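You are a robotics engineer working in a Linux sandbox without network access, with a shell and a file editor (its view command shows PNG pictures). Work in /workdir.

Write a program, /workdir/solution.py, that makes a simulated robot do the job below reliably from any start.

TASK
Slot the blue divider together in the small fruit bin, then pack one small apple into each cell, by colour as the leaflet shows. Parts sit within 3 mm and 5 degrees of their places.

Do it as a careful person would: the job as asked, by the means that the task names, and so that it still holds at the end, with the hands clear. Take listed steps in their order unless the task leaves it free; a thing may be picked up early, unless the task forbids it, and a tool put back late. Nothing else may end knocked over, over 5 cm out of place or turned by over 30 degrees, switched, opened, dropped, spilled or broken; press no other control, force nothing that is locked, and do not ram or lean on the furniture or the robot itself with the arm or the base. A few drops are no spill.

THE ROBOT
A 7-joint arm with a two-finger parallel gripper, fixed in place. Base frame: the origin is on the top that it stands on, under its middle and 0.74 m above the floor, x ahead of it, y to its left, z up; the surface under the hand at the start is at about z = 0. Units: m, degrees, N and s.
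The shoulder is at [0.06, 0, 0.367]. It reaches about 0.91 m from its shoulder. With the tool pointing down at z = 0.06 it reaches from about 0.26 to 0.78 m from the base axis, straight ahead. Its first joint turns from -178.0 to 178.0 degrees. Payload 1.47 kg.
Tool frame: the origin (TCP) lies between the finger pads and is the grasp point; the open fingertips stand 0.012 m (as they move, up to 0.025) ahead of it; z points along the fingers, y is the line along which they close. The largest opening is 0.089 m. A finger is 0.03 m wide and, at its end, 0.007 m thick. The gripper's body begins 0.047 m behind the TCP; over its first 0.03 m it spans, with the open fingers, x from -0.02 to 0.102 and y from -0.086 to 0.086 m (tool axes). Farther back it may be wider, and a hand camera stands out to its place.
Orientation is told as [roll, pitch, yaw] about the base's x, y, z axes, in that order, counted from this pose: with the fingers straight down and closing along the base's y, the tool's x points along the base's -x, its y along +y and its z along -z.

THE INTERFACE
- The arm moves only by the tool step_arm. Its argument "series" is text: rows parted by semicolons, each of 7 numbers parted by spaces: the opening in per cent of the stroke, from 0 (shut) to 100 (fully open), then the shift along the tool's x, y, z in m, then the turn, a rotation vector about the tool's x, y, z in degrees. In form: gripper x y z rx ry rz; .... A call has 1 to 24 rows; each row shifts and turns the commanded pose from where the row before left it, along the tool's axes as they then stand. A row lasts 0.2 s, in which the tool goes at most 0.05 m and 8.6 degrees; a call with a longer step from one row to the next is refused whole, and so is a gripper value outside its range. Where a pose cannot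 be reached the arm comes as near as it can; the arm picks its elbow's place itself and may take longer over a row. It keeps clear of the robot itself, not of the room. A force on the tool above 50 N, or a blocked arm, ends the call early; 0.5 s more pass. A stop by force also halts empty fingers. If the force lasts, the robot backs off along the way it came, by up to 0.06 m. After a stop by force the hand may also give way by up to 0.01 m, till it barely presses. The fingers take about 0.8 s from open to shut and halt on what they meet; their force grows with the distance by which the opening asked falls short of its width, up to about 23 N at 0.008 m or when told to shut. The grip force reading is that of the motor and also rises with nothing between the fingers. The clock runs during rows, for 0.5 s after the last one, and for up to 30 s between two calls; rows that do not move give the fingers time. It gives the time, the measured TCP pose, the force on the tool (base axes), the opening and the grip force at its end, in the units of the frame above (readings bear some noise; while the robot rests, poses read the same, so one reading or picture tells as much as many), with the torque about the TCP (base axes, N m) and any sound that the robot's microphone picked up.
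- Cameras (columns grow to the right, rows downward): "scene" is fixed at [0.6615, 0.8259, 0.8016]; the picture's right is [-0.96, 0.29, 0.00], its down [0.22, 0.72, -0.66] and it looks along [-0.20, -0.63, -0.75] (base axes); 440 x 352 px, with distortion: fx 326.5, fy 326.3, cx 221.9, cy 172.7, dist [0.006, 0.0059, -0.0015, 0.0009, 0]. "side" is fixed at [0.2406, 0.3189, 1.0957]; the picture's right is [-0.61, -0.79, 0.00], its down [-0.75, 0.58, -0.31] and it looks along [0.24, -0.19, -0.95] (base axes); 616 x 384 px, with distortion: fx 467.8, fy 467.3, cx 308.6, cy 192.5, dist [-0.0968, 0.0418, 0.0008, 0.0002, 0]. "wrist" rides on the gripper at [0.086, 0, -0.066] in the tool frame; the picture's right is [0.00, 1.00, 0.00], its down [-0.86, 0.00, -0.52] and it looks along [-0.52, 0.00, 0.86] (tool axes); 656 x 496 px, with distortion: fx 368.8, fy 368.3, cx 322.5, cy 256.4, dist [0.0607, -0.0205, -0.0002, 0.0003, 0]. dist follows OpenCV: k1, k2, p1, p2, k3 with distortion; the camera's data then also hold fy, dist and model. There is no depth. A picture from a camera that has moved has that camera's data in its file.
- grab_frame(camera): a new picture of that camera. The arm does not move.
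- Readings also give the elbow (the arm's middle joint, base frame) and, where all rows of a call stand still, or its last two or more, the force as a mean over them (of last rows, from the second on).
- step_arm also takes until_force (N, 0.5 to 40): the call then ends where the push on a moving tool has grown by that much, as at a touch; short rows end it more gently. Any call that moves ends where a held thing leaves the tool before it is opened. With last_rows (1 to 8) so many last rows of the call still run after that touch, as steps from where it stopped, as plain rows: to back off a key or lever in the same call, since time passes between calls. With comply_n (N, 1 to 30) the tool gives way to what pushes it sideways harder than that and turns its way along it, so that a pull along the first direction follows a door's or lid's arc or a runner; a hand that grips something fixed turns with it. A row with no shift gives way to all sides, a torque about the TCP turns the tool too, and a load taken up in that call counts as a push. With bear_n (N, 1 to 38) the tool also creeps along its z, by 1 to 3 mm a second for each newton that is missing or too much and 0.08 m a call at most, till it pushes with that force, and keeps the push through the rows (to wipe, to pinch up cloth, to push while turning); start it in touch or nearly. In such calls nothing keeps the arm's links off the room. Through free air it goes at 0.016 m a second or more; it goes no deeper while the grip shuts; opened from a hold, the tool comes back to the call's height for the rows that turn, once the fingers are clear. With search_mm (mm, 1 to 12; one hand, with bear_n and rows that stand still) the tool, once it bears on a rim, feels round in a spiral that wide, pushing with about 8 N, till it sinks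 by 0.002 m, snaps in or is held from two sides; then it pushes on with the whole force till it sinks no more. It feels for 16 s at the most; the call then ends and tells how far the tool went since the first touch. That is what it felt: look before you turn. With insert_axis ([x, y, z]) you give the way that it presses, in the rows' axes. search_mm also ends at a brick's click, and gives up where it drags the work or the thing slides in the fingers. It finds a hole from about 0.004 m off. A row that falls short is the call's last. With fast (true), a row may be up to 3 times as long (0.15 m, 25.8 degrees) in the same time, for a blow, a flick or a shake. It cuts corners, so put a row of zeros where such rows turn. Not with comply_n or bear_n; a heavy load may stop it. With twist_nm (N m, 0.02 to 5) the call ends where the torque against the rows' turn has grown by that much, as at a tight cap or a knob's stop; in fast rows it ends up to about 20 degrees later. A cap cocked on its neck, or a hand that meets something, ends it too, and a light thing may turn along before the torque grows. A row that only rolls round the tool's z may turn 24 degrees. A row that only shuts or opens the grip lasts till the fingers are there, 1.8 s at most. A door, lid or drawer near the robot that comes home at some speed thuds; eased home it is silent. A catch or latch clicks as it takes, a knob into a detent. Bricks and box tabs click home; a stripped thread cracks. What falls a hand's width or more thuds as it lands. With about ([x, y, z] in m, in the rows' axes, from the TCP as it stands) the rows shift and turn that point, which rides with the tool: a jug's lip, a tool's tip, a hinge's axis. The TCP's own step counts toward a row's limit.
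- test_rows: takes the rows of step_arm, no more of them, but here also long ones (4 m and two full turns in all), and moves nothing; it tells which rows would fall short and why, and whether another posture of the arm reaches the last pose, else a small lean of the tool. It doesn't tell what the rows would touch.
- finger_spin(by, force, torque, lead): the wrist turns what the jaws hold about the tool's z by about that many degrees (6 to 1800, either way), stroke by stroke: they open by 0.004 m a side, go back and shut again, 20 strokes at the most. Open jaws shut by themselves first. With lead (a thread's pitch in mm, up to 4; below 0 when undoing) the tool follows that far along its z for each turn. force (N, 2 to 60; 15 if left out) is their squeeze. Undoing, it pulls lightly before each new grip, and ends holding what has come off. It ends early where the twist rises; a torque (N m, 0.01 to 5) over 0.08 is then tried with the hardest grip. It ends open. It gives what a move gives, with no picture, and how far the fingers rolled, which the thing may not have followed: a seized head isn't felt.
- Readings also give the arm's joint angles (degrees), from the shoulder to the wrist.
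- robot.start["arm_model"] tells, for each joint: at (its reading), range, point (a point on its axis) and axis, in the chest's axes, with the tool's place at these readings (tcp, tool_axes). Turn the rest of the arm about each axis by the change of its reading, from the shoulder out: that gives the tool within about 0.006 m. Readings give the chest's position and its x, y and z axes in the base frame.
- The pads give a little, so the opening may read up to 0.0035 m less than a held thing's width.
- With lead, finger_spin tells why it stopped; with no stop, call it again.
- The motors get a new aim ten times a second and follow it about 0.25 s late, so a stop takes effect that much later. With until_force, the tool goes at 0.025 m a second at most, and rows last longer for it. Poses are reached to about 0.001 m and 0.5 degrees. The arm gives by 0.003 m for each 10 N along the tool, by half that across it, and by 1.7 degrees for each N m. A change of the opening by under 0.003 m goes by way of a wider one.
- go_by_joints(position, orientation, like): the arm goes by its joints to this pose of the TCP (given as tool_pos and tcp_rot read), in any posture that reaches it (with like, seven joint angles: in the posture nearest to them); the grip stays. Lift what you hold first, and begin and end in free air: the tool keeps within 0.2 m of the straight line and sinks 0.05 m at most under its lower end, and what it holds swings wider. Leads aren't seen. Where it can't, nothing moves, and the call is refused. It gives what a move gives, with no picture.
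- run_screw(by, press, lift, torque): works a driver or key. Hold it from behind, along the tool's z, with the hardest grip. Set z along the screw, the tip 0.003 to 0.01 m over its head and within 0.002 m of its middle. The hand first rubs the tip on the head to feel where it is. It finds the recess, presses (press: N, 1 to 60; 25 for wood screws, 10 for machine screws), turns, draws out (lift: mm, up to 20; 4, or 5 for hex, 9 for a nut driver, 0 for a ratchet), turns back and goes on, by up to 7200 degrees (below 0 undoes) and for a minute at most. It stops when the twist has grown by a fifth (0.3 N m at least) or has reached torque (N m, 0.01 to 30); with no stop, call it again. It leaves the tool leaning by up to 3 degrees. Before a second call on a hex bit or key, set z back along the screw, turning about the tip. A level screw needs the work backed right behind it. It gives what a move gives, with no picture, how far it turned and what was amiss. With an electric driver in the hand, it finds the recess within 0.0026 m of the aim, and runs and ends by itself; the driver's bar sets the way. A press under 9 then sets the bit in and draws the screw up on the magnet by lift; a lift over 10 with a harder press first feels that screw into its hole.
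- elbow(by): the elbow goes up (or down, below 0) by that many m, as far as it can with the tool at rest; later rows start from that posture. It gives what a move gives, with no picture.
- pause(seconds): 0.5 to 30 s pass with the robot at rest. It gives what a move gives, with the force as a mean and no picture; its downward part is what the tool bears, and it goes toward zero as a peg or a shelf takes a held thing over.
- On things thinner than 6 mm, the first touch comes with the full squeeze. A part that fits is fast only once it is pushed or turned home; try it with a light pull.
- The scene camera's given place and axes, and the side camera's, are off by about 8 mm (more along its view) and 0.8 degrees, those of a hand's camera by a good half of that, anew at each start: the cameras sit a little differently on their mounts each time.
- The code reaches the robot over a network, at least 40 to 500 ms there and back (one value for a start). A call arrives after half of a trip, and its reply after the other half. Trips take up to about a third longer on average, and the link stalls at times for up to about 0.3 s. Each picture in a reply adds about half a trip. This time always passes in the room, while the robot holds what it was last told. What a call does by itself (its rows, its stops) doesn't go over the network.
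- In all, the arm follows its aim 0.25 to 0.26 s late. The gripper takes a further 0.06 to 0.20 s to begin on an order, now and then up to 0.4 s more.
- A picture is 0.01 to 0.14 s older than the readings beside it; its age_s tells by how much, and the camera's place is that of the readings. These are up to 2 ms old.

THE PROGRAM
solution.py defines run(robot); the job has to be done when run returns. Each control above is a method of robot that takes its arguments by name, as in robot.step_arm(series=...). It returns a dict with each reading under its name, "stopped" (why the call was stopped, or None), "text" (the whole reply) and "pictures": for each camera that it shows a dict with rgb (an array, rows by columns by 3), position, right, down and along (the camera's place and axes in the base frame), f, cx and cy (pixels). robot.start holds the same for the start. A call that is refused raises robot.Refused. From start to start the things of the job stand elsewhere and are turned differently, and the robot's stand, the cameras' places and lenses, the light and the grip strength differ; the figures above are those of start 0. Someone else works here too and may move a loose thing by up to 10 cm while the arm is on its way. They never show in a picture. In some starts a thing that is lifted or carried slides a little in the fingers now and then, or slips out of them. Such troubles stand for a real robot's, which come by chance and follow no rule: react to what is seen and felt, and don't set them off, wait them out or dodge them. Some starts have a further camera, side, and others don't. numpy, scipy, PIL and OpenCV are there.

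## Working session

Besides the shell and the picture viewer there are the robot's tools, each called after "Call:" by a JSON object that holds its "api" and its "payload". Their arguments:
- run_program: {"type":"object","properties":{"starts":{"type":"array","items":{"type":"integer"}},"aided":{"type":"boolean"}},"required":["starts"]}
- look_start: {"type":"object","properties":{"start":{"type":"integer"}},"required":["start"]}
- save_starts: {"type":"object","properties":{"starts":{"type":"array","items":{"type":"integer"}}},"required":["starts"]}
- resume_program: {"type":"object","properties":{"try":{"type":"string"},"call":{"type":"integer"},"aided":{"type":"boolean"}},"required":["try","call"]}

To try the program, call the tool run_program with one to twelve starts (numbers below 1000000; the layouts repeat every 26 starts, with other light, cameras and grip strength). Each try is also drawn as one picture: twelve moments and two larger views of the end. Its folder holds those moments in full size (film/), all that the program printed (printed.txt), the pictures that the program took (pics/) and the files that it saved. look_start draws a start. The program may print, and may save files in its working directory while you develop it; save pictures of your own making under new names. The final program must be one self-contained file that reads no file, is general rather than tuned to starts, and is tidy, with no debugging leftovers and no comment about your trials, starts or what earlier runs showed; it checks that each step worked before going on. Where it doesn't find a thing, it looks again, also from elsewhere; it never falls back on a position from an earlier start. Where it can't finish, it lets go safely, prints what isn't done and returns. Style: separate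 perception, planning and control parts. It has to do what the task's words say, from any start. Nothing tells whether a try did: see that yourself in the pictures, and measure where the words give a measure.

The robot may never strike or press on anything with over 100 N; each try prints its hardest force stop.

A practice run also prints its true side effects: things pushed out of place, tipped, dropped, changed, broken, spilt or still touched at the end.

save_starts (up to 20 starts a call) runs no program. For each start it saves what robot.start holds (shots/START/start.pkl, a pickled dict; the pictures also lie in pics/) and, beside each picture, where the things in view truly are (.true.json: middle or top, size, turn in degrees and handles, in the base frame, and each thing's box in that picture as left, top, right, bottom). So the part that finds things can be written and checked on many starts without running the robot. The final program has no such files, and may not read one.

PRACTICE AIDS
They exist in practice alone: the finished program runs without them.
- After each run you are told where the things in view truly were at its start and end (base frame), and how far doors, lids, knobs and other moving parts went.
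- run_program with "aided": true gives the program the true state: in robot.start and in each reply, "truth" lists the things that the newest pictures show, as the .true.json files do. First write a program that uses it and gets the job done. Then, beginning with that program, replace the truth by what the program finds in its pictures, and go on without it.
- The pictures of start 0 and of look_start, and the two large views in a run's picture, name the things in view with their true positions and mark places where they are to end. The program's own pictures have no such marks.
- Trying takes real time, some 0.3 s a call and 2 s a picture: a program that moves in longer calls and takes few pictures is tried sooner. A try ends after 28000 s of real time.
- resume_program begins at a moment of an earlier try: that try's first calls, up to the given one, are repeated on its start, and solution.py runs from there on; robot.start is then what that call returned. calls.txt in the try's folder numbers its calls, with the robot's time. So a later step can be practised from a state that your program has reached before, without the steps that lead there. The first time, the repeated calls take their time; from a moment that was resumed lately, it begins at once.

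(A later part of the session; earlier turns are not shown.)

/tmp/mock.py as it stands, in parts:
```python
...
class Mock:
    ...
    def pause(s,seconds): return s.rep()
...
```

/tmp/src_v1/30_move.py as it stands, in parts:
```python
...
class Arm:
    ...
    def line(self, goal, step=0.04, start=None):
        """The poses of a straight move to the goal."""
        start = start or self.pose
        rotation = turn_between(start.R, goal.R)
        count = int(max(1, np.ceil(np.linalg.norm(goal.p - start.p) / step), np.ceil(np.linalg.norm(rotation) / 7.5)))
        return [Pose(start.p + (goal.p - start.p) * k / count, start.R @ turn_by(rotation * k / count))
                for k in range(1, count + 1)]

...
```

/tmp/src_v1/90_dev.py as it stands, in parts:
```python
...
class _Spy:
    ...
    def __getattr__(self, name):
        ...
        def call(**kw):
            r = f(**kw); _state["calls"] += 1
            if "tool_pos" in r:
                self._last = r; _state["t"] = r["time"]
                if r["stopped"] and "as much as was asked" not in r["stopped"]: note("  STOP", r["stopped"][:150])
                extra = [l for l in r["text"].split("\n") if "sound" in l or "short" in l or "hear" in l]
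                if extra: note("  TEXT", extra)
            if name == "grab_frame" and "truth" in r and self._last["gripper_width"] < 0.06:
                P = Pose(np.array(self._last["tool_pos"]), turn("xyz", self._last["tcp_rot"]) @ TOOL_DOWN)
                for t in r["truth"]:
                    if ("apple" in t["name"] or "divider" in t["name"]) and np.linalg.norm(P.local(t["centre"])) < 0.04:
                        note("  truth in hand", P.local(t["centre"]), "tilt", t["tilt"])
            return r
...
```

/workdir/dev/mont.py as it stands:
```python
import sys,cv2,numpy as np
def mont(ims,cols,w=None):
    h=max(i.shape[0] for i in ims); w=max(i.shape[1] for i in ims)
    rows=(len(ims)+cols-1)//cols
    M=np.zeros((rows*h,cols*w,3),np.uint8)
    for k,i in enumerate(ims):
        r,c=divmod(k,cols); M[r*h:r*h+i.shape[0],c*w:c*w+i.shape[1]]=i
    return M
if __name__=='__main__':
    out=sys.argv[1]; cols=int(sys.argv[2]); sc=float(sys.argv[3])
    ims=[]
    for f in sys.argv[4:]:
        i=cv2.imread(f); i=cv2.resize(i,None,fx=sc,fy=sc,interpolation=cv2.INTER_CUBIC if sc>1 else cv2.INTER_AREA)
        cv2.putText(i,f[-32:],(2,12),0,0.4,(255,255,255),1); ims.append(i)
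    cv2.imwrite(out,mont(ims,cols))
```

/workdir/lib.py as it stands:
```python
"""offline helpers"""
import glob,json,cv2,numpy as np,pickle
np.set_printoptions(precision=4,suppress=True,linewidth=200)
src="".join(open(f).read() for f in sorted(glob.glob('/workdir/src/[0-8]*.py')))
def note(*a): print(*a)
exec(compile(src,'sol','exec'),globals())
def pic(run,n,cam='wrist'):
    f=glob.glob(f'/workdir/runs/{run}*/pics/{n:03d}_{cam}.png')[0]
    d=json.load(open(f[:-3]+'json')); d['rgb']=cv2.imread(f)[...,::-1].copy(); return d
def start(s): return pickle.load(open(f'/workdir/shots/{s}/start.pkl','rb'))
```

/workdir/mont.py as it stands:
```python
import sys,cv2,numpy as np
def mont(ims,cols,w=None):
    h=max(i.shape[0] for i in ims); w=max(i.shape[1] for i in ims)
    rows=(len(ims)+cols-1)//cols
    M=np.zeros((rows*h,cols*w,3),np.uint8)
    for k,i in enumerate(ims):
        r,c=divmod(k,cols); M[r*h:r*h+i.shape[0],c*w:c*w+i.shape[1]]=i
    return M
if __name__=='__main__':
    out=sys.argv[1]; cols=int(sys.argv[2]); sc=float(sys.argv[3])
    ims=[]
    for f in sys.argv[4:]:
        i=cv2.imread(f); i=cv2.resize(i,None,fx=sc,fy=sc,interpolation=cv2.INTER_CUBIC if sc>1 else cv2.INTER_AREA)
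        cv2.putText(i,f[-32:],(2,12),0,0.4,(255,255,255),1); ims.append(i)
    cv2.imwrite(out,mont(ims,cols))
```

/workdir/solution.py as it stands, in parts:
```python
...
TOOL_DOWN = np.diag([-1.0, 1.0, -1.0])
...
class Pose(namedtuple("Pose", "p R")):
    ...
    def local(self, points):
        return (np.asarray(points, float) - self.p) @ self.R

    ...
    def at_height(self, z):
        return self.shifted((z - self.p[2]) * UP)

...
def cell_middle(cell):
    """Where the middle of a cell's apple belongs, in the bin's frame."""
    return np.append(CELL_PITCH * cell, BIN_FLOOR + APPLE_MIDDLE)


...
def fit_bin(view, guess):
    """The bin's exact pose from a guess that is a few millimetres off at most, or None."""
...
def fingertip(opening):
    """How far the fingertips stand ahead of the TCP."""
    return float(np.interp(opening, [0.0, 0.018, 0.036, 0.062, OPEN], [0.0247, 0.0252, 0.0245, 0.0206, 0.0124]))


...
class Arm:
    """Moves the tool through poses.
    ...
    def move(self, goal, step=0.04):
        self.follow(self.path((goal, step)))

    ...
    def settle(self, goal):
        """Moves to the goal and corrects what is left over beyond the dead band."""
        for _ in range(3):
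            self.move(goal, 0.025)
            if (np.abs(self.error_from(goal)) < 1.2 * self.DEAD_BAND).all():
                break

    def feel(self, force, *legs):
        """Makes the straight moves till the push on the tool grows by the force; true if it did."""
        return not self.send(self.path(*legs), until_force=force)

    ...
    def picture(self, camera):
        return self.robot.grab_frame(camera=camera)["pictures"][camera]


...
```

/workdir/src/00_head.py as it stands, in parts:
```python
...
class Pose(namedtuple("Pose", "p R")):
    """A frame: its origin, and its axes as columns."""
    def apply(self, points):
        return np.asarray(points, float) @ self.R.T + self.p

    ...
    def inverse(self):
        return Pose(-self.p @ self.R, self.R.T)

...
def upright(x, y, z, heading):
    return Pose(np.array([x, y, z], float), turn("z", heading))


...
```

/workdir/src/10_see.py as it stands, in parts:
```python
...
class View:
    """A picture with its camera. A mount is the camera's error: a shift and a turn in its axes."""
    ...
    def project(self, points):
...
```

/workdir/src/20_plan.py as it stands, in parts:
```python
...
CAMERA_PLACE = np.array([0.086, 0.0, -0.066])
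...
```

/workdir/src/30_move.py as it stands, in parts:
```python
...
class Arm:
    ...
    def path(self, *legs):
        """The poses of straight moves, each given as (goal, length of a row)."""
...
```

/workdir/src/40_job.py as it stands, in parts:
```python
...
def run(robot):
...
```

```bash
cd /workdir && cut -c1-210 runs/014_start2/log.txt | head -90
```

```text
[21 35s] bin [ 0.3243 -0.1685  0.0011] -85.33044004708884 [ 0.0009 -0.0019  0.0047 -0.3005 -0.0603  0.4196] leaflet [ 0.6089 -0.1232  0.    ] ryrygyryr ['red', 'yellow', 'green']
[23 37s] bin moved [0.4198 0.1164 0.    ] -0.01
[25 41s] strips [('short', array([0.394 , 0.0823, 0.0311]), 30.6, -1), ('long', array([0.3111, 0.2233, 0.031 ]), 30.6, 5), ('long', array([0.3673, 0.1283, 0.0311]), 30.6, -3), ('short', array([0.3387, 0.1765, 0
[31 53s] gripped strip 0.003 [-0.7206  0.     20.1658] polar [22.8228  0.3329  0.0517 -7.779   0.      0.    ]
[32 53s]   truth in hand [ 0.0013 -0.0007  0.0212] tilt 0
[34 57s]   truth in hand [ 0.0003 -0.      0.021 ] tilt 0
[36 62s]   truth in hand [0.0004 0.0006 0.0208] tilt 0
[38 65s] hover error [ 0.263  -0.0323  0.5424 -0.0001 -0.1    -0.1384]
[39 70s] inserted [ 0.3545  0.0755 -0.0576  0.      0.     -0.1384]
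[40 70s]   truth in hand [0.0006 0.0012 0.0213] tilt 0
[44 76s] bin moved [-0.5383 -0.5283  0.    ] -0.03
[46 83s] pressed 0.0 -1.7
[49 88s] strips [('short', array([0.3937, 0.082 , 0.0311]), -149.4, 0), ('short', array([0.3383, 0.176 , 0.031 ]), -149.5, -3)]
[51 90s] strips [('short', array([0.3936, 0.0822, 0.0311]), -149.4, 0), ('long', array([0.31  , 0.2232, 0.031 ]), -149.4, -5), ('short', array([0.338 , 0.1766, 0.031 ]), -149.5, -5)]
[57 101s] gripped strip 0.0028 [-0.6556  0.     21.6009] polar [41.4452  0.3348  0.0516 10.8868  0.      0.    ]
[58 101s]   truth in hand [ 0.0003 -0.0003  0.0225] tilt 0
[60 105s]   truth in hand [0.0005 0.0006 0.0228] tilt 0
[62 109s]   truth in hand [ 0.0001 -0.0005  0.0219] tilt 0
[63 111s] hover error [ 0.2568 -0.2659 -0.5225  0.      0.      0.2284]
[64 117s] inserted [-0.0584 -0.0908  0.1775  0.      0.      0.0284]
[65 117s]   truth in hand [-0.0001 -0.0001  0.0225] tilt 0
[69 122s] bin moved [-0.4629 -0.056   0.    ] 0.0
[71 130s] pressed 0.0 -1.4
[74 134s] strips [('short', array([0.3935, 0.0821, 0.0311]), -149.4, 0), ('short', array([0.3384, 0.1758, 0.0311]), -149.5, -2)]
[81 145s] gripped strip 0.0028 [ 0.5549  0.     20.4435] polar [32.1663  0.3292  0.0518  1.6699  0.      0.    ]
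[82 145s]   truth in hand [-0.0008 -0.      0.0215] tilt 0
[84 149s]   truth in hand [-0.0002  0.0004  0.0212] tilt 1
[86 152s]   truth in hand [-0.0002  0.0003  0.0214] tilt 0
[89 156s] hover error [ 0.0171 -0.0895  0.7202  0.1     0.0001  0.1304]
[90 161s] inserted [ 0.1922  0.2257  0.2202 -0.2001  0.2999  0.0309]
[91 161s]   truth in hand [-0.0011  0.0003  0.0213] tilt 0
[95 167s] bin moved [ 0.5574 -0.2454  0.    ] 0.05
[97 174s] pressed 0.0 -1.4
[100 178s] strips [('short', array([0.3938, 0.082 , 0.0311]), -149.4, 2)]
[106 188s] gripped strip 0.0029 [-1.5192  0.     21.1382] polar [ 13.8878   0.3436   0.0518 -16.7383   0.       0.    ]
[107 188s]   truth in hand [ 0.0008 -0.0003  0.0222] tilt 0
[109 192s]   truth in hand [ 0.0015 -0.0004  0.0219] tilt 0
[111 195s]   truth in hand [0.0004 0.0005 0.0224] tilt 0
[114 199s] hover error [-0.7852 -0.1719 -0.1852  0.0002 -0.1     0.1758]
[115 205s] inserted [-0.2035  0.0764  0.2148  0.      0.      0.1758]
[116 205s]   truth in hand [0.0015 0.0004 0.022 ] tilt 0
[120 211s] bin moved [0.0015 0.0077 0.    ] -0.01
[122 218s] pressed 0.0 -1.4
[125 222s] bin moved [-0.4949  0.3605  0.    ] -0.05
[125 222s] packed 
[127 225s] apple red [ 0.374  -0.4872  0.0306]
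[131 231s]   there? [ 1.1027 -0.8573 -0.    ]
[133 236s] gripped apple 0.0547 [ 1.2906  0.     11.2705] polar [-57.2128   0.5815   0.0414   2.7872   0.4863   9.9882]
[134 236s]   truth in hand [-0.0007 -0.0006  0.0129] tilt 0
[137 242s]   truth in hand [-0.0004  0.0008  0.0133] tilt 0
[141 250s] set down (-1, -1) [ 0.6688 -0.046  -0.0164 -0.097   0.2     0.0175] 0.0547
[145 256s] bin moved [-0.4191 -0.6164  0.    ] 0.01
[145 256s] packed r(-1, -1)[-2.7 -0.3]
[148 262s] SETBACK the fingers met something beside the apple
[151 267s] bin moved [0.0281 0.2173 0.    ] 0.0
[151 267s] packed r(-1, -1)[-2.4 -0.5]
[155 275s] SETBACK the fingers met something beside the apple
[158 280s] bin moved [ 0.0422 -0.3414  0.    ] -0.03
[158 280s] packed r(-1, -1)[-2.  -0.3]
[163 288s] SETBACK the fingers met something beside the apple
[166 292s] bin moved [-0.3628  0.2387  0.    ] -0.06
[166 292s] packed r(-1, -1)[-2.1 -0.2]
[170 300s] SETBACK the fingers met something beside the apple
[173 304s] bin moved [-0.0481 -0.1856  0.    ] -0.01
[173 304s] packed r(-1, -1)[-2.2 -0.4]
```

```bash
cd /workdir && cut -c1-210 runs/014_start18/log.txt | head -40
```

```text
[21 32s] bin [0.3467 0.3182 0.0002] -12.119843771194502 [-0.0028 -0.0017  0.0001  0.2558  0.17   -0.0295] leaflet [0.3971 0.5967 0.    ] ryrygyryr ['red', 'yellow', 'green']
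[23 34s] bin moved [-0.1842 -0.1114  0.    ] -0.01
[25 38s] strips [('short', array([0.1021, 0.3418, 0.0302]), -96.5, 0), ('long', array([0.0502, 0.3474, 0.03  ]), -96.4, 7), ('short', array([-0.0062,  0.3537,  0.0302]), 83.6, 2)]
[32 50s] gripped strip 0.0028 [-0.2214  0.     20.0389] polar [92.0233  0.3479  0.0506  8.4302  0.      0.    ]
[33 50s]   truth in hand [0.0004 0.0001 0.0199] tilt 0
[35 54s]   truth in hand [ 0.     -0.0008  0.019 ] tilt 0
[37 58s]   truth in hand [ 0.0003 -0.0004  0.0191] tilt 0
[38 59s] hover error [-0.5364 -0.5233  0.5139  0.1002  0.1999 -0.1334]
[39 64s] inserted [-0.5154 -0.4256 -0.6861  0.      0.     -0.0332]
[40 64s]   truth in hand [0.0001 0.0005 0.0209] tilt 0
[44 70s] bin moved [0.2141 0.26   0.    ] -0.0
[46 73s] strips [('long', array([-0.0595,  0.3599,  0.0302]), -96.5, -1), ('short', array([-0.0061,  0.3538,  0.0302]), -96.4, -1), ('short', array([0.1023, 0.3419, 0.0302]), -96.5, 1)]
[51 82s] gripped strip 0.0027 [ 0.2723  0.     19.6266] polar [108.3395   0.3792   0.0509  24.8103   0.       0.    ]
[52 82s]   truth in hand [ 0.0001 -0.0005  0.0198] tilt 0
[54 86s]   truth in hand [ 0.0003 -0.      0.0197] tilt 0
[56 90s]   truth in hand [-0.0004  0.0002  0.0196] tilt 0
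[59 94s] hover error [-0.0791 -0.4031 -0.0984  0.0001 -0.1     0.162 ]
[60 96s] inserted [  0.5842  -0.6481 -40.0984   0.       0.       0.162 ]
[61 96s]   truth in hand [0.     0.0002 0.0199] tilt 0
[61 96s] SETBACK the strip did not enter its grooves
[69 116s] bin moved [-0.0782  0.0597  0.    ] -0.02
[71 119s] strips [('long', array([-0.0603,  0.3605,  0.0302]), 83.3, 0), ('short', array([-0.0068,  0.3539,  0.0302]), -96.4, -2)]
[77 128s] gripped strip 0.0028 [-0.0785  0.     20.5257] polar [108.4352   0.38     0.0509  25.1546   0.       0.    ]
[78 128s]   truth in hand [-0.0007 -0.0005  0.0207] tilt 0
[80 132s]   truth in hand [-0.0001 -0.0007  0.0204] tilt 0
[82 136s]   truth in hand [0.0009 0.0003 0.0204] tilt 0
[83 137s] hover error [-0.2545  0.0477  0.6007  0.2     0.1001  0.0428]
[84 140s] inserted [ -0.3598  -0.4411 -40.1993   0.2     -0.0999   0.0431]
[85 140s]   truth in hand [0.0003 0.0003 0.0209] tilt 0
[85 140s] SETBACK the strip did not enter its grooves
[93 159s] bin moved [-0.1185 -0.1374  0.    ] 0.02
[94 164s]   TEXT ["out of reach, approached as far as the arm can: row 10 (row 10: the arm would meet the robot's body; short by 0.009 m and 0.0 degrees)"]
[95 164s] strips [('long', array([-0.0614,  0.3599,  0.0302]), 83.2, 2), ('short', array([-0.0059,  0.3537,  0.0302]), -96.6, 2)]
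[101 174s] gripped strip 0.0033 [ 0.3275  0.     20.2473] polar [108.545    0.3795   0.0509  25.3284   0.       0.    ]
[102 174s]   truth in hand [0.0003 0.0005 0.0204] tilt 0
[104 178s]   truth in hand [-0.0003  0.0001  0.0205] tilt 0
[106 182s]   truth in hand [-0.0008 -0.0002  0.0199] tilt 1
[108 184s] hover error [-0.438  -0.4525  0.6223  0.0003  0.3    -0.1331]
[109 187s] inserted [ -0.0406  -1.4585 -39.6777   0.0998  -0.2001  -0.133 ]
[110 187s]   truth in hand [-0.0007  0.0003  0.0201] tilt 0
```

```bash
cd /workdir && for s in 4 15; do echo == $s; grep -v "strips \[" runs/014_start$s/log.txt | cut -c1-200 | grep -v "hover err" | awk '!/truth in hand/ || NR>30' | head -64; done
```

```text
== 4
[22 36s] bin [0.3925 0.0228 0.0002] -57.30530729905522 [-0.002   0.0014 -0.0007  0.1812  0.3475  0.3755] leaflet [ 0.6184 -0.2149  0.    ] ryrygyryr ['red', 'yellow', 'green']
[24 38s] bin moved [0.2978 0.3896 0.    ] -0.0
[32 51s] gripped strip 0.0028 [-0.0366  0.     20.9448] polar [18.33    0.6492  0.0509 76.7763  0.      0.    ]
[41 68s] inserted [ 0.1583  0.4471 -0.0539  0.      0.1    -0.0071]
[46 73s] bin moved [-0.464  -0.4574  0.    ] -0.04
[48 80s] pressed 0.0 -0.6
[57 96s] gripped strip 0.0027 [ 0.6828  0.     19.3046] polar [20.1416  0.751   0.0507 78.5863  1.5831 -7.8418]
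[65 111s] inserted [-0.979   0.472   0.2059 -0.1     0.1    -0.049 ]
[70 116s] bin moved [-0.5376  0.058   0.    ] 0.09
[72 124s] pressed 0.0 -0.3
[81 139s] gripped strip 0.003 [ 0.1269  0.     20.6994] polar [17.1955  0.5967  0.0509 75.6453  0.      0.    ]
[89 155s] inserted [-0.5798  0.507  -0.0994  0.      0.     -0.0612]
[94 160s] bin moved [ 0.1883 -0.1051  0.    ] 0.03
[96 168s] pressed 0.0 -0.7
[104 180s] gripped strip 0.0028 [-0.4983  0.     21.3738] polar [19.3475  0.7025  0.0508 77.8281  0.      0.    ]
[112 196s] inserted [-0.1051  0.2342  0.275  -0.3    -0.0999 -0.034 ]
[113 196s]   truth in hand [ 0.0004 -0.0003  0.0213] tilt 0
[117 201s] bin moved [-0.0143  0.2212  0.    ] -0.03
[119 209s] pressed 0.0 -0.5
[122 212s] bin moved [-0.2868  0.1424  0.    ] -0.01
[122 212s] packed 
[124 216s] apple red [ 0.2533 -0.2693  0.0297]
[128 222s]   there? [ 0.7404 -0.3165  0.    ]
[130 226s] gripped apple 0.0542 [-0.4082  0.     11.2773] polar [-54.3797   0.3324   0.0407  15.6203   1.3463   4.8153]
[131 226s]   truth in hand [-0.0006  0.0014  0.0119] tilt 1
[134 233s]   truth in hand [0.0013 0.0008 0.0128] tilt 1
[136 239s] set down (-1, -1) [-0.0762  0.2842 -0.1941  0.0107  0.1     0.1237] 0.0542
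[140 244s] bin moved [-0.4786 -0.2669  0.    ] -0.07
[140 244s] packed r(-1, -1)[-1.1 -1.3]
[142 249s] apple red [ 0.1061 -0.206   0.0297]
[146 255s]   there? [ 0.9299 -1.4962  0.    ]
[148 260s] gripped apple 0.0523 [-1.1161  0.     12.1422] polar [-77.3536   0.212    0.0407  -7.3536  -0.64     4.9589]
[149 260s]   truth in hand [0.0002 0.0009 0.0127] tilt 1
[152 267s]   truth in hand [ 0.0005 -0.0009  0.0137] tilt 4
[155 274s] set down (-1, 1) [-0.9566 -0.3439 -0.7194 -0.1132 -0.0999 -0.1495] 0.0523
[159 280s] bin moved [0.2753 0.0904 0.    ] -0.05
[159 280s] packed r(-1, 1)[-1.  -1.9] r(-1, -1)[-1.1 -1.1]
[163 287s] SETBACK the fingers met something beside the apple
[166 291s] bin moved [-0.1897  0.0923  0.    ] 0.03
[166 291s] packed r(-1, 1)[-1.1 -1.9] r(-1, -1)[-1.1 -1.2]
[171 300s] SETBACK the fingers met something beside the apple
[174 304s] bin moved [ 0.1771 -0.2015  0.    ] -0.01
[174 304s] packed r(-1, 1)[-1.  -1.9] r(-1, -1)[-1.  -1.1]
[179 313s] SETBACK the fingers met something beside the apple
[182 318s] bin moved [-0.0972  0.1721  0.    ] 0.02
[182 318s] packed r(-1, 1)[-1. -2.] r(-1, -1)[-1.2 -1.1]
[187 327s] SETBACK the fingers met something beside the apple
[190 332s] bin moved [ 0.1533 -0.1936  0.    ] 0.02
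[190 332s] packed r(-1, 1)[-1.1 -1.9] r(-1, -1)[-1.2 -1.2]
== 15
[21 30s] bin [0.5836 0.1197 0.0007] -135.344752453348 [ 0.0027 -0.0001 -0.0126  0.2349  0.4249  0.6733] leaflet [ 0.8211 -0.0491  0.    ] ryrygyryr ['red', 'yellow', 'green']
[23 32s] bin moved [-0.2893 -0.0807  0.    ] 0.0
[31 44s] gripped strip 0.0033 [-2.7353  0.     20.2539] polar [ 25.6944   0.7459   0.0508  61.1592 -15.7673  -8.6828]
[39 58s] inserted [ 0.2728  0.0943  0.1987 -0.0259  0.0002 -0.2281]
[44 63s] bin moved [ 0.668  -0.0117  0.    ] 0.01
[46 70s] pressed 0.0 -1.1
[55 88s] gripped strip 0.0032 [54.7503  0.     41.9088] polar [ 32.7728   0.8096   0.049   71.7449  -9.2333 -26.5812]
[62 102s] inserted [ 0.8322 -0.188   2.5161  0.1397  0.1999 -0.1217]
[67 107s] bin moved [-0.2178  0.1622  0.    ] -0.04
[69 114s] pressed 0.0 -1.2
[78 126s] gripped strip 0.0029 [ 0.7257  0.     19.7042] polar [23.8243  0.7093  0.0506 59.6803  0.      0.    ]
[88 142s] inserted [ 0.7487 -0.9347  0.9011  0.1001 -0.0999  0.13  ]
[93 147s] bin moved [ 0.0573 -0.3888  0.    ] 0.03
[95 154s] pressed 0.0 -1.2
[103 166s] gripped strip 0.0033 [-3.2334  0.     19.2666] polar [ 27.974    0.8013   0.0488  67.3045 -15.1958 -24.2045]
[112 182s] inserted [-0.6473 -0.1473  1.9153  0.0939  0.0004  0.2383]
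[117 187s] bin moved [-0.3241  0.1188  0.    ] -0.04
[119 194s] pressed 0.0 -1.2
[122 197s] bin moved [0.2447 0.2185 0.    ] 0.01
[122 197s] packed 
[124 200s] apple red [ 0.3945 -0.105   0.0302]
[129 206s]   there? [ 1.3721 -0.2171  0.    ]
[131 210s] gripped apple 0.0514 [-0.3072  0.     11.1031] polar [-17.4222   0.3506   0.0412 -17.4222   0.       0.    ]
[132 210s]   truth in hand [-0.0012 -0.0007  0.0123] tilt 0
[135 216s]   truth in hand [ 0.0001 -0.0016  0.0129] tilt 0
[138 223s] set down (-1, -1) [ 0.3735 -1.9732  0.1    -0.0997 -0.1003  0.33  ] 0.0514
[142 227s] bin moved [-0.3619 -0.5686  0.    ] -0.02
[142 227s] packed r(-1, -1)[-2.4  0.2]
[145 233s] SETBACK the fingers met something beside the apple
[148 237s] bin moved [0.2123 0.1669 0.    ] -0.01
[148 237s] packed r(-1, -1)[-2.7 -0. ]
[152 243s] SETBACK the fingers met something beside the apple
[155 247s] bin moved [-0.0041 -0.0336  0.    ] -0.02
[155 247s] packed r(-1, -1)[-2.5 -0.2]
[159 254s] SETBACK the fingers met something beside the apple
[162 258s] bin moved [-0.4757  0.0794  0.    ] 0.03
[162 258s] packed r(-1, -1)[-2.5 -0.1]
[167 265s] SETBACK the fingers met something beside the apple
[170 269s] bin moved [ 0.8086 -0.0858  0.    ] 0.01
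[170 269s] packed r(-1, -1)[-2.5  0. ]
```

```bash
cd /workdir && python3 mont.py /tmp/m.png 3 0.9 runs/014_start18/pics/044_wrist.png runs/014_start18/pics/025_wrist.png runs/014_start2/pics/049_wrist.png runs/014_start2/pics/134_wrist.png runs/014_start2/pics/137_wrist.png runs/014_start2/pics/145_wrist.png
```

```text
[ WARN:0@0.008] global loadsave.cpp:275 findDecoder imread_('runs/014_start18/pics/044_wrist.png'): can't open/read file: check file path/integrity
Traceback (most recent call last):
  File "/workdir/mont.py", line 13, in <module>
    i=cv2.imread(f); i=cv2.resize(i,None,fx=sc,fy=sc,interpolation=cv2.INTER_CUBIC if sc>1 else cv2.INTER_AREA)
                       ~~~~~~~~~~^^^^^^^^^^^^^^^^^^^^^^^^^^^^^^^^^^^^^^^^^^^^^^^^^^^^^^^^^^^^^^^^^^^^^^^^^^^^^^
cv2.error: OpenCV(4.12.0) /io/opencv/modules/imgproc/src/resize.cpp:4208: error: (-215:Assertion failed) !ssize.empty() in function 'resize'
```

View /tmp/m.png

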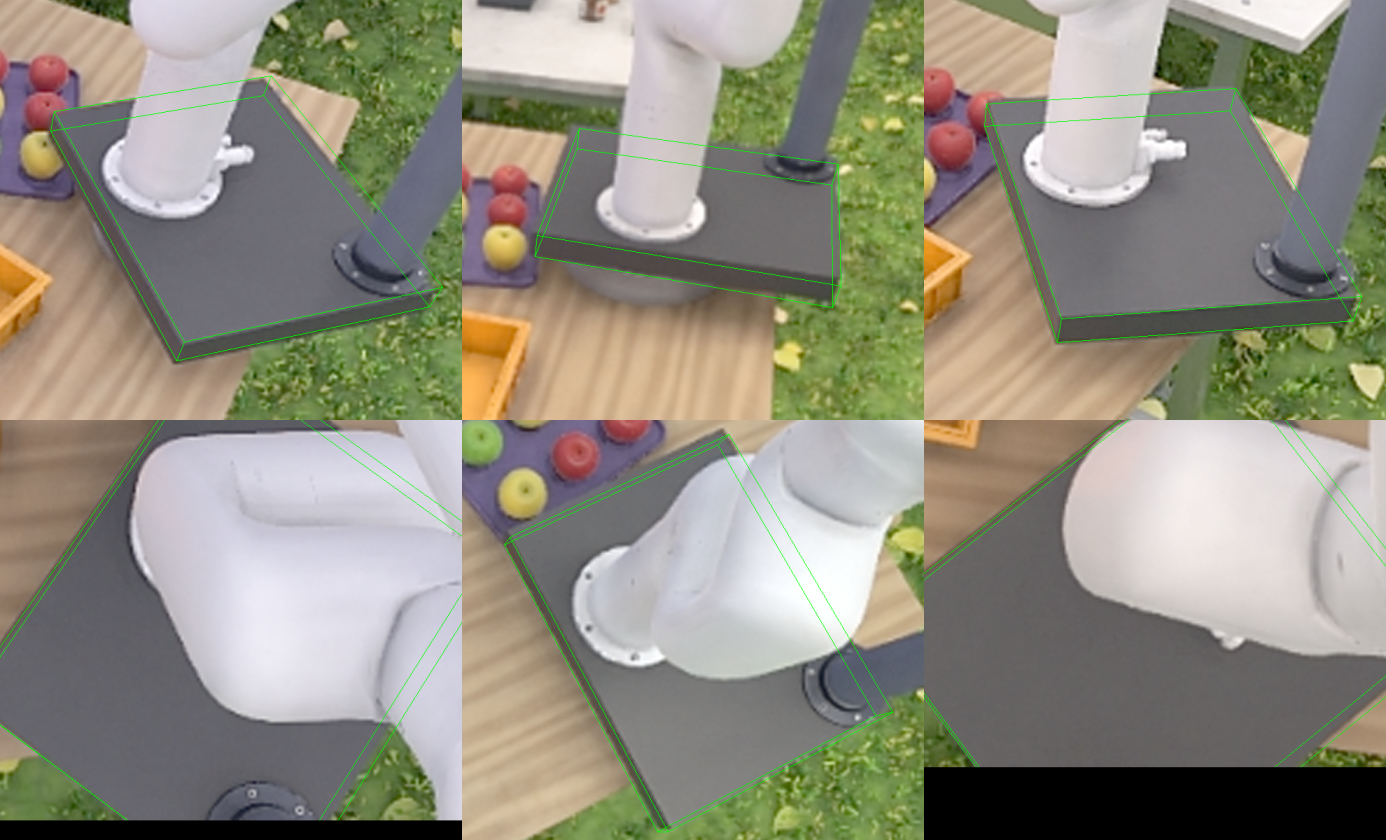

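```bash
cd /workdir && ls runs/014_start18/pics | grep png | tr '\n' ' '; echo; sed -n 40,47p runs/014_start18/calls.txt | cut -c1-200; ls runs/014_start2/pics | grep png | tr '\n' ' '; sed -n 145,150p runs/014_start2/calls.txt | cut -c1-330
```

```text
000_scene.png 000_side.png 000_wrist.png 005_wrist.png 007_wrist.png 010_wrist.png 012_wrist.png 014_wrist.png 017_wrist.png 021_wrist.png 023_wrist.png 026_wrist.png 028_wrist.png 031_wrist.png 037_wrist.png 041_wrist.png 043_wrist.png 046_wrist.png 051_wrist.png 055_wrist.png 058_wrist.png 062_wrist.png 066_wrist.png 068_wrist.png 071_wrist.png 077_wrist.png 088_wrist.png 090_wrist.png 095_wrist.png 098_wrist.png 101_wrist.png 103_wrist.png 107_wrist.png 116_wrist.png 119_wrist.png 124_wrist.png 127_wrist.png 129_wrist.png 132_wrist.png 136_wrist.png 146_wrist.png 148_wrist.png 154_wrist.png 157_wrist.png 160_wrist.png 162_wrist.png 166_wrist.png 176_wrist.png 
40 64.6 s grab_frame
41 66.1 s step_arm
42 67.9 s step_arm
43 69.6 s step_arm
44 69.7 s grab_frame
45 73.2 s step_arm
46 73.2 s grab_frame
47 77.3 s step_arm
000_scene.png 000_side.png 000_wrist.png 005_wrist.png 008_wrist.png 010_wrist.png 013_wrist.png 015_wrist.png 017_wrist.png 021_wrist.png 023_wrist.png 026_wrist.png 028_wrist.png 031_wrist.png 036_wrist.png 040_wrist.png 043_wrist.png 045_wrist.png 051_wrist.png 056_wrist.png 063_wrist.png 065_wrist.png 070_wrist.png 074_wrist.png 077_wrist.png 079_wrist.png 083_wrist.png 088_wrist.png 095_wrist.png 100_wrist.png 104_wrist.png 106_wrist.png 109_wrist.png 115_wrist.png 119_wrist.png 125_wrist.png 130_wrist.png 133_wrist.png 136_wrist.png 138_wrist.png 144_wrist.png 148_wrist.png 154_wrist.png 156_wrist.png 161_wrist.png 164_wrist.png 167_wrist.png 177_wrist.png 183_wrist.png 191_wrist.png 200_wrist.png 208_wrist.png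 145 255.9 s grab_frame
146 258.3 s step_arm
147 259.8 s step_arm
148 261.8 s step_arm
149 264.1 s step_arm
150 267.1 s step_arm
```

```bash
cd /workdir && cat >> lib.py <<'E'
def picfile(run,call):
    d=glob.glob(f'/workdir/runs/{run}')[0]
    g=[int(l.split()[0]) for l in open(d+'/calls.txt') if 'grab_frame' in l]
    fs=sorted([f for f in glob.glob(d+'/pics/*.png') if '/000_' not in f],key=lambda f:int(f.split('/')[-1].split('_')[0]))
    g=g[len(g)-len(fs):]
    return fs[max(i for i,c in enumerate(g) if c<=call)]
def shot(run,call):
    f=picfile(run,call); d=json.load(open(f[:-3]+'json')); d['rgb']=cv2.imread(f)[...,::-1].copy(); return d
def mount_of(run):
    l=[l for l in open(f'/workdir/runs/{run}/log.txt') if '] bin [' in l][0]
    import re; p=re.findall(r'\[([^\[\]]*)\]',l); h=float(l.split(']')[2].split('[')[0])
    return upright(*np.array(p[1].split(),float),h), np.array(p[2].split(),float)
def view(run,call): return View(shot(run,call),mount_of(run)[1])
E
cat > show.py <<'E'
"""show.py cols scale run:call,call ..."""
import sys,subprocess
from lib import picfile
fs=[picfile(a.split(':')[0],int(c)) for a in sys.argv[3:] for c in a.split(':')[1].split(',')]
subprocess.run(['python3','/workdir/mont.py','/tmp/m.png',sys.argv[1],sys.argv[2]]+fs)
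E
python3 show.py 3 0.9 014_start18:44,25 014_start2:49,134,137,145
```

```text
(no output)
```

View /tmp/m.png

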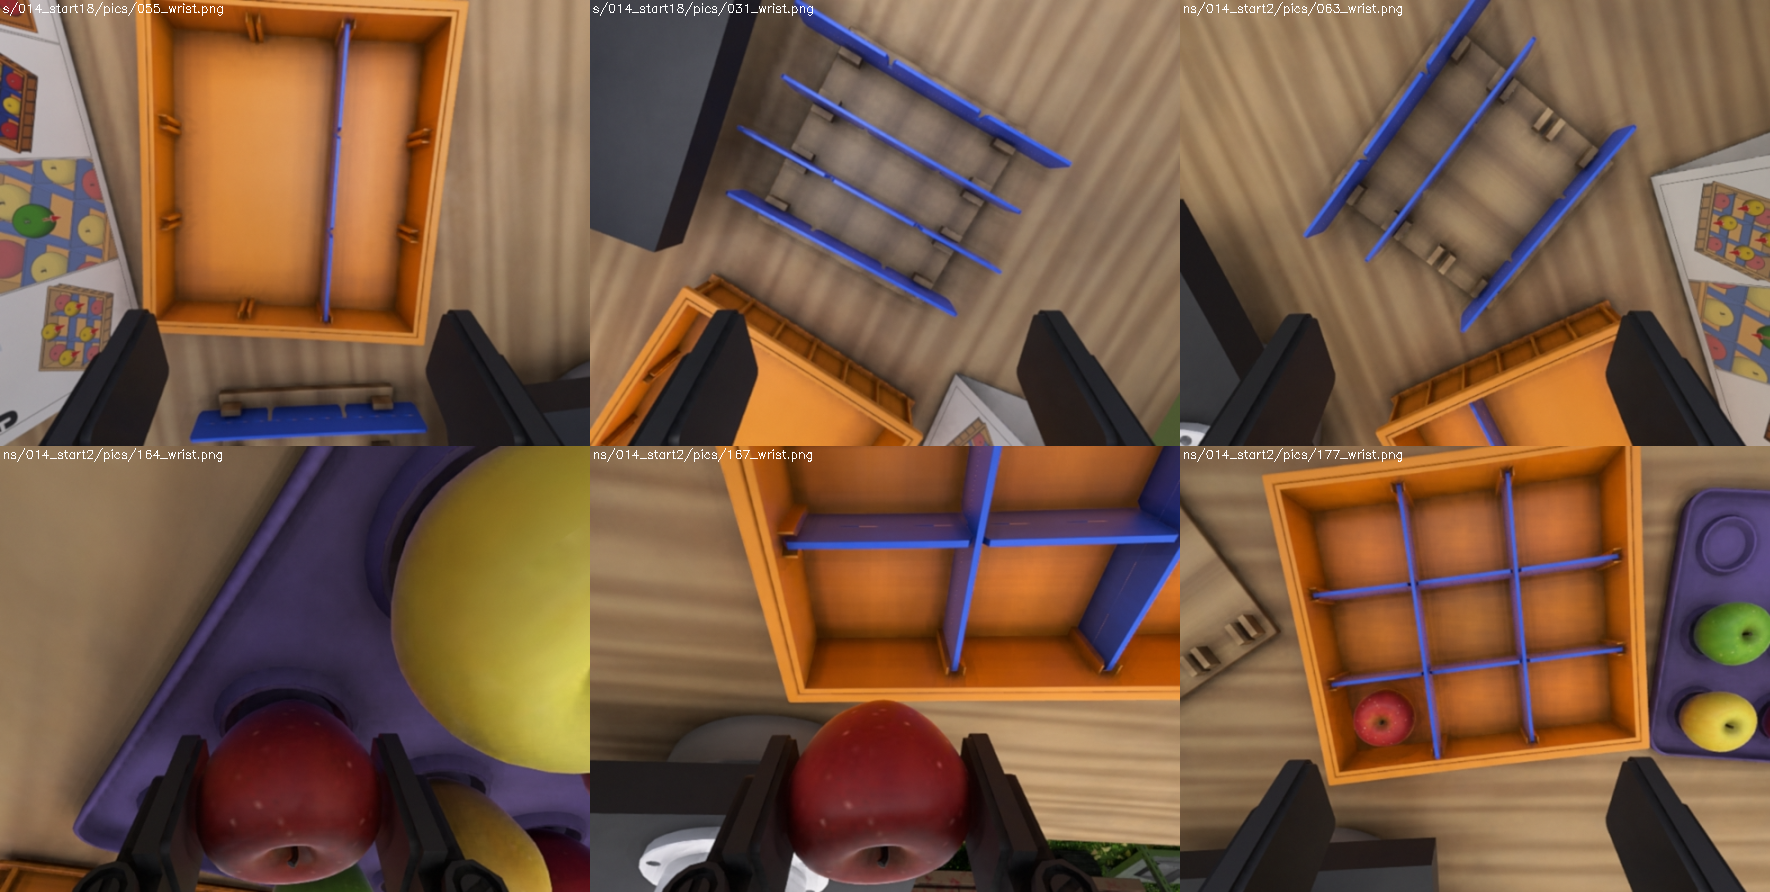

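```bash
cd /workdir && cat > /tmp/f.py <<'E'
import sys; sys.path.insert(0,'/workdir')
from lib import *
run='014_start2'; bp,m=mount_of(run); d=shot(run,137); v=View(d,m)
# tool pose from told camera
cam=Pose(CAMERA_PLACE,np.column_stack([[0,1,0],[-0.857,0,-0.515],[-0.515,0,0.857]]))
tool=v.told@cam.inverse()
S=10; out=[]
for x in (0.015,0.008):
    ys=np.arange(-600,600)/S/1000; zs=np.arange(300,-350,-1)/S/1000
    P=np.stack([np.full((len(zs),len(ys)),x),*np.meshgrid(ys,zs)],-1)
    px=v.project(tool.apply(P)).astype(np.float32)
    im=cv2.remap((255*(v.rgb/255)**0.55).astype(np.uint8)[...,::-1].copy(),px[...,0],px[...,1],cv2.INTER_CUBIC)
    for y in range(-60,61,5):
        if abs(y)>=25: cv2.line(im,(600+y*S,0),(600+y*S,650),(0,255,0),1); cv2.putText(im,str(y),(600+y*S,12),0,.4,(0,0,0))
    for z in range(-30,31,10): cv2.line(im,(0,300-z*S),(1200,300-z*S),(0,255,0),1); cv2.putText(im,str(z),(0,300-z*S),0,.4,(0,255,255))
    out.append(im)
cv2.imwrite('/tmp/m.png',out[0])
E
python3 /tmp/f.py
```

```text
(no output)
```

View /tmp/m.png

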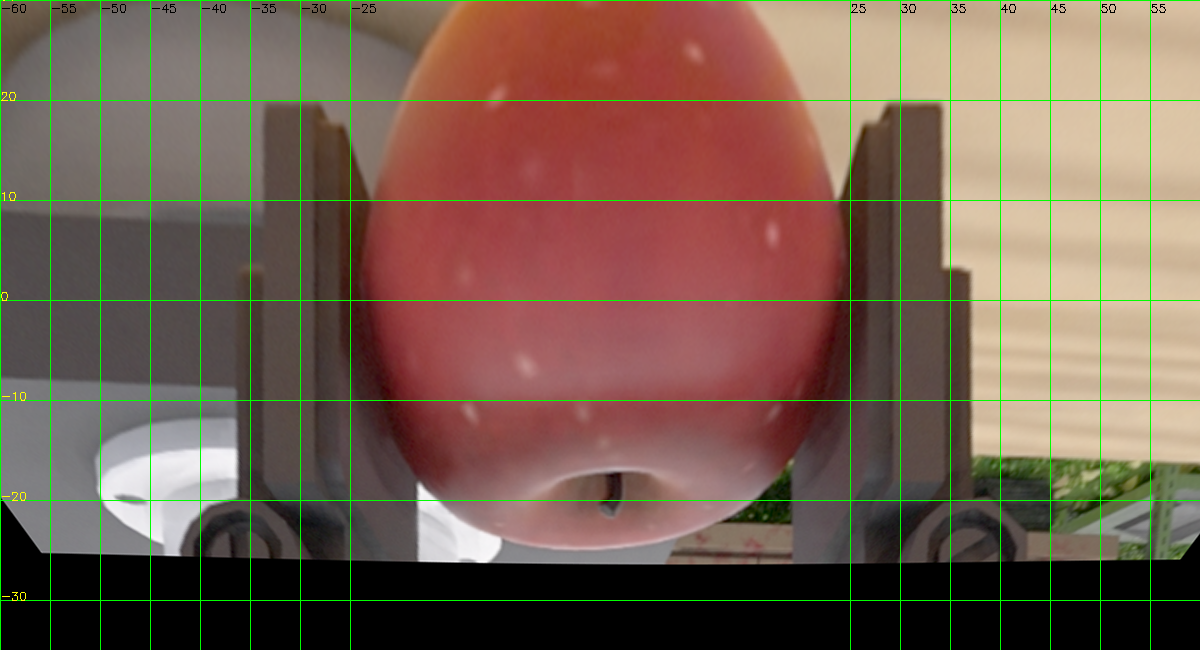

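```bash
cd /workdir && sed -i 's/turn("xyz", self._last\["tcp_rot"\])/Rotation.from_euler("xyz", self._last["tcp_rot"], degrees=True).as_matrix()/' src/90_dev.py && cat > dev/e6.py <<'E'

def run(robot):
    print(list(robot.start))
    arm = Arm(robot); mount = np.array([0.0009, -0.0019, 0.0047, -0.3005, -0.0603, 0.4196])
    b = fit_bin(View(arm.picture("wrist"), mount), upright(0.324, -0.168, 0.0011, -85.33))
    for cell in ((0, 1), (1, 1)):
        for o in (0.054, 0.057, 0.059, 0.061, 0.064, 0.068, 0.071):
            c = b @ upright(*(cell_middle(cell) * [1, 1, 0]), -90) @ Pose(np.zeros(3), TOOL_DOWN)
            arm.opening = o
            arm.move(c.at_height(0.09)); arm.settle(c.at_height(0.08))
            hit = arm.feel(2, (c.at_height(0.03), 0.002))
            r = robot.pause(seconds=0.5)
            print(cell, o, arm.width, hit, "tip z %.1f" % (1000 * (arm.pose.p[2] - 0.0011 - fingertip(o))), (c.local(arm.pose.p) * 1000).round(1), r["mean force"])
            arm.move(c.at_height(0.09))
E
cat src/[0-8]*.py dev/e6.py > solution.py; sed -n 123,126p runs/014_start2/calls.txt
```

```text
123 219.8 s step_arm
124 221.8 s step_arm
125 222.0 s grab_frame
126 225.3 s step_arm
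```

Call:
{"api": "resume_program", "payload": {"try": "014_start2", "call": 124, "aided": true}}

```text
start 2: the program ran to its end; ended at 342 s after 77 calls; force stops 0; side effects: none; picture: runs/015_start2/film.png
truly, at the start (base frame, m): small fruit bin middle [0.325, -0.169, 0.028], turned 95.0 degrees; long divider strip middle [0.312, 0.222, 0.03], turned 31.0 degrees; short divider strip middle [0.339, 0.175, 0.03], turned 31.0 degrees; long divider strip middle [0.367, 0.129, 0.03], turned 31.0 degrees; short divider strip middle [0.394, 0.082, 0.03], turned 31.0 degrees; small apple middle [0.223, -0.392, 0.03], turned 84.0 degrees; small apple middle [0.216, -0.472, 0.029], turned 151.0 degrees; small apple middle [0.208, -0.55, 0.029], turned -142.0 degrees; small apple middle [0.303, -0.399, 0.029], turned -75.0 degrees; small apple middle [0.295, -0.479, 0.03], turned -8.0 degrees; small apple middle [0.286, -0.559, 0.029], turned 59.0 degrees; small apple middle [0.529, -0.433, 0.026], turned -27.0 degrees; small apple middle [0.375, -0.488, 0.029], turned -167.0 degrees; small apple middle [0.366, -0.567, 0.03], turned -100.0 degrees; packing leaflet middle [0.61, -0.123, 0.133], turned -90.0 degrees; strip rack middle [0.353, 0.152, 0.012], turned -59.0 degrees
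truly, at the end (base frame, m): small fruit bin middle [0.324, -0.168, 0.028], turned 95.0 degrees; long divider strip middle [0.364, -0.165, 0.025], turned -85.0 degrees; short divider strip middle [0.322, -0.125, 0.025], turned 5.0 degrees; long divider strip middle [0.286, -0.172, 0.025], turned -85.0 degrees; short divider strip middle [0.328, -0.212, 0.025], turned 5.0 degrees; small apple middle [0.223, -0.392, 0.03], turned 84.0 degrees; small apple middle [0.216, -0.472, 0.029], turned 151.0 degrees; small apple middle [0.208, -0.55, 0.029], turned -142.0 degrees; small apple middle [0.303, -0.399, 0.029], turned -75.0 degrees; small apple middle [0.295, -0.479, 0.03], turned -8.0 degrees; small apple middle [0.286, -0.559, 0.029], turned 59.0 degrees; small apple middle [0.529, -0.433, 0.026], turned -27.0 degrees; small apple middle [0.375, -0.488, 0.029], turned -167.0 degrees; small apple middle [0.366, -0.567, 0.03], turned -100.0 degrees; packing leaflet middle [0.61, -0.123, 0.133], turned -90.0 degrees; apple tray middle [0.295, -0.479, 0.007], turned -96.0 degrees
['stopped', 'text', 'time', 'tool_pos', 'tcp_rot', 'ft_force', 'torque', 'gripper_width', 'grip_force', 'joint angles', 'elbow', "joints allow a turn about the tool's z of", 'chest position', 'chest axes', 'truth', 'pictures', 'arm_model']
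(0, 1) 0.054 0.0539 False tip z 7.9 [ -0.9  -0.  -29.7] [0.14, 0.02, 0.01]
(0, 1) 0.057 0.0567 True tip z 10.5 [  0.2   0.2 -31.8] [0.19, -0.98, -0.19]
(0, 1) 0.059 0.0592 True tip z 36.3 [  1.4   0.1 -57.3] [0.26, 0.44, 0.52]
(0, 1) 0.061 0.0612 True tip z 36.1 [  0.3   0.1 -56.9] [-0.49, -0.11, 0.38]
(0, 1) 0.064 0.0639 True tip z 36.2 [ -0.6   0.2 -56.2] [-0.49, 0.1, 0.66]
(0, 1) 0.068 0.0681 True tip z 36.2 [  0.7   0.6 -55. ] [-0.03, 0.08, 0.86]
(0, 1) 0.071 0.0712 True tip z 43.9 [  0.5  -0.1 -61.8] [0.05, 0.33, 0.93]
(1, 1) 0.054 0.054 True tip z 13.0 [  0.3   0.6 -34.8] [-0.34, 0.0, 0.34]
(1, 1) 0.057 0.0572 True tip z 36.4 [  1.    0.  -57.7] [-0.16, 0.28, 0.48]
(1, 1) 0.059 0.0592 True tip z 47.2 [ -0.3   0.6 -68.3] [-0.19, -0.07, 0.46]
(1, 1) 0.061 0.0607 True tip z 36.0 [  0.8  -0.3 -56.8] [-0.23, -0.01, 0.4]
(1, 1) 0.064 0.0635 True tip z 47.2 [  0.9   0.1 -67.2] [0.08, -0.45, -0.05]
(1, 1) 0.068 0.0675 True tip z 47.6 [  0.2  -0.1 -66.4] [-0.06, 0.37, 0.46]
(1, 1) 0.071 0.0707 True tip z 48.2 [  0.4   1.1 -66.1] [-0.37, 0.32, 0.42]
```

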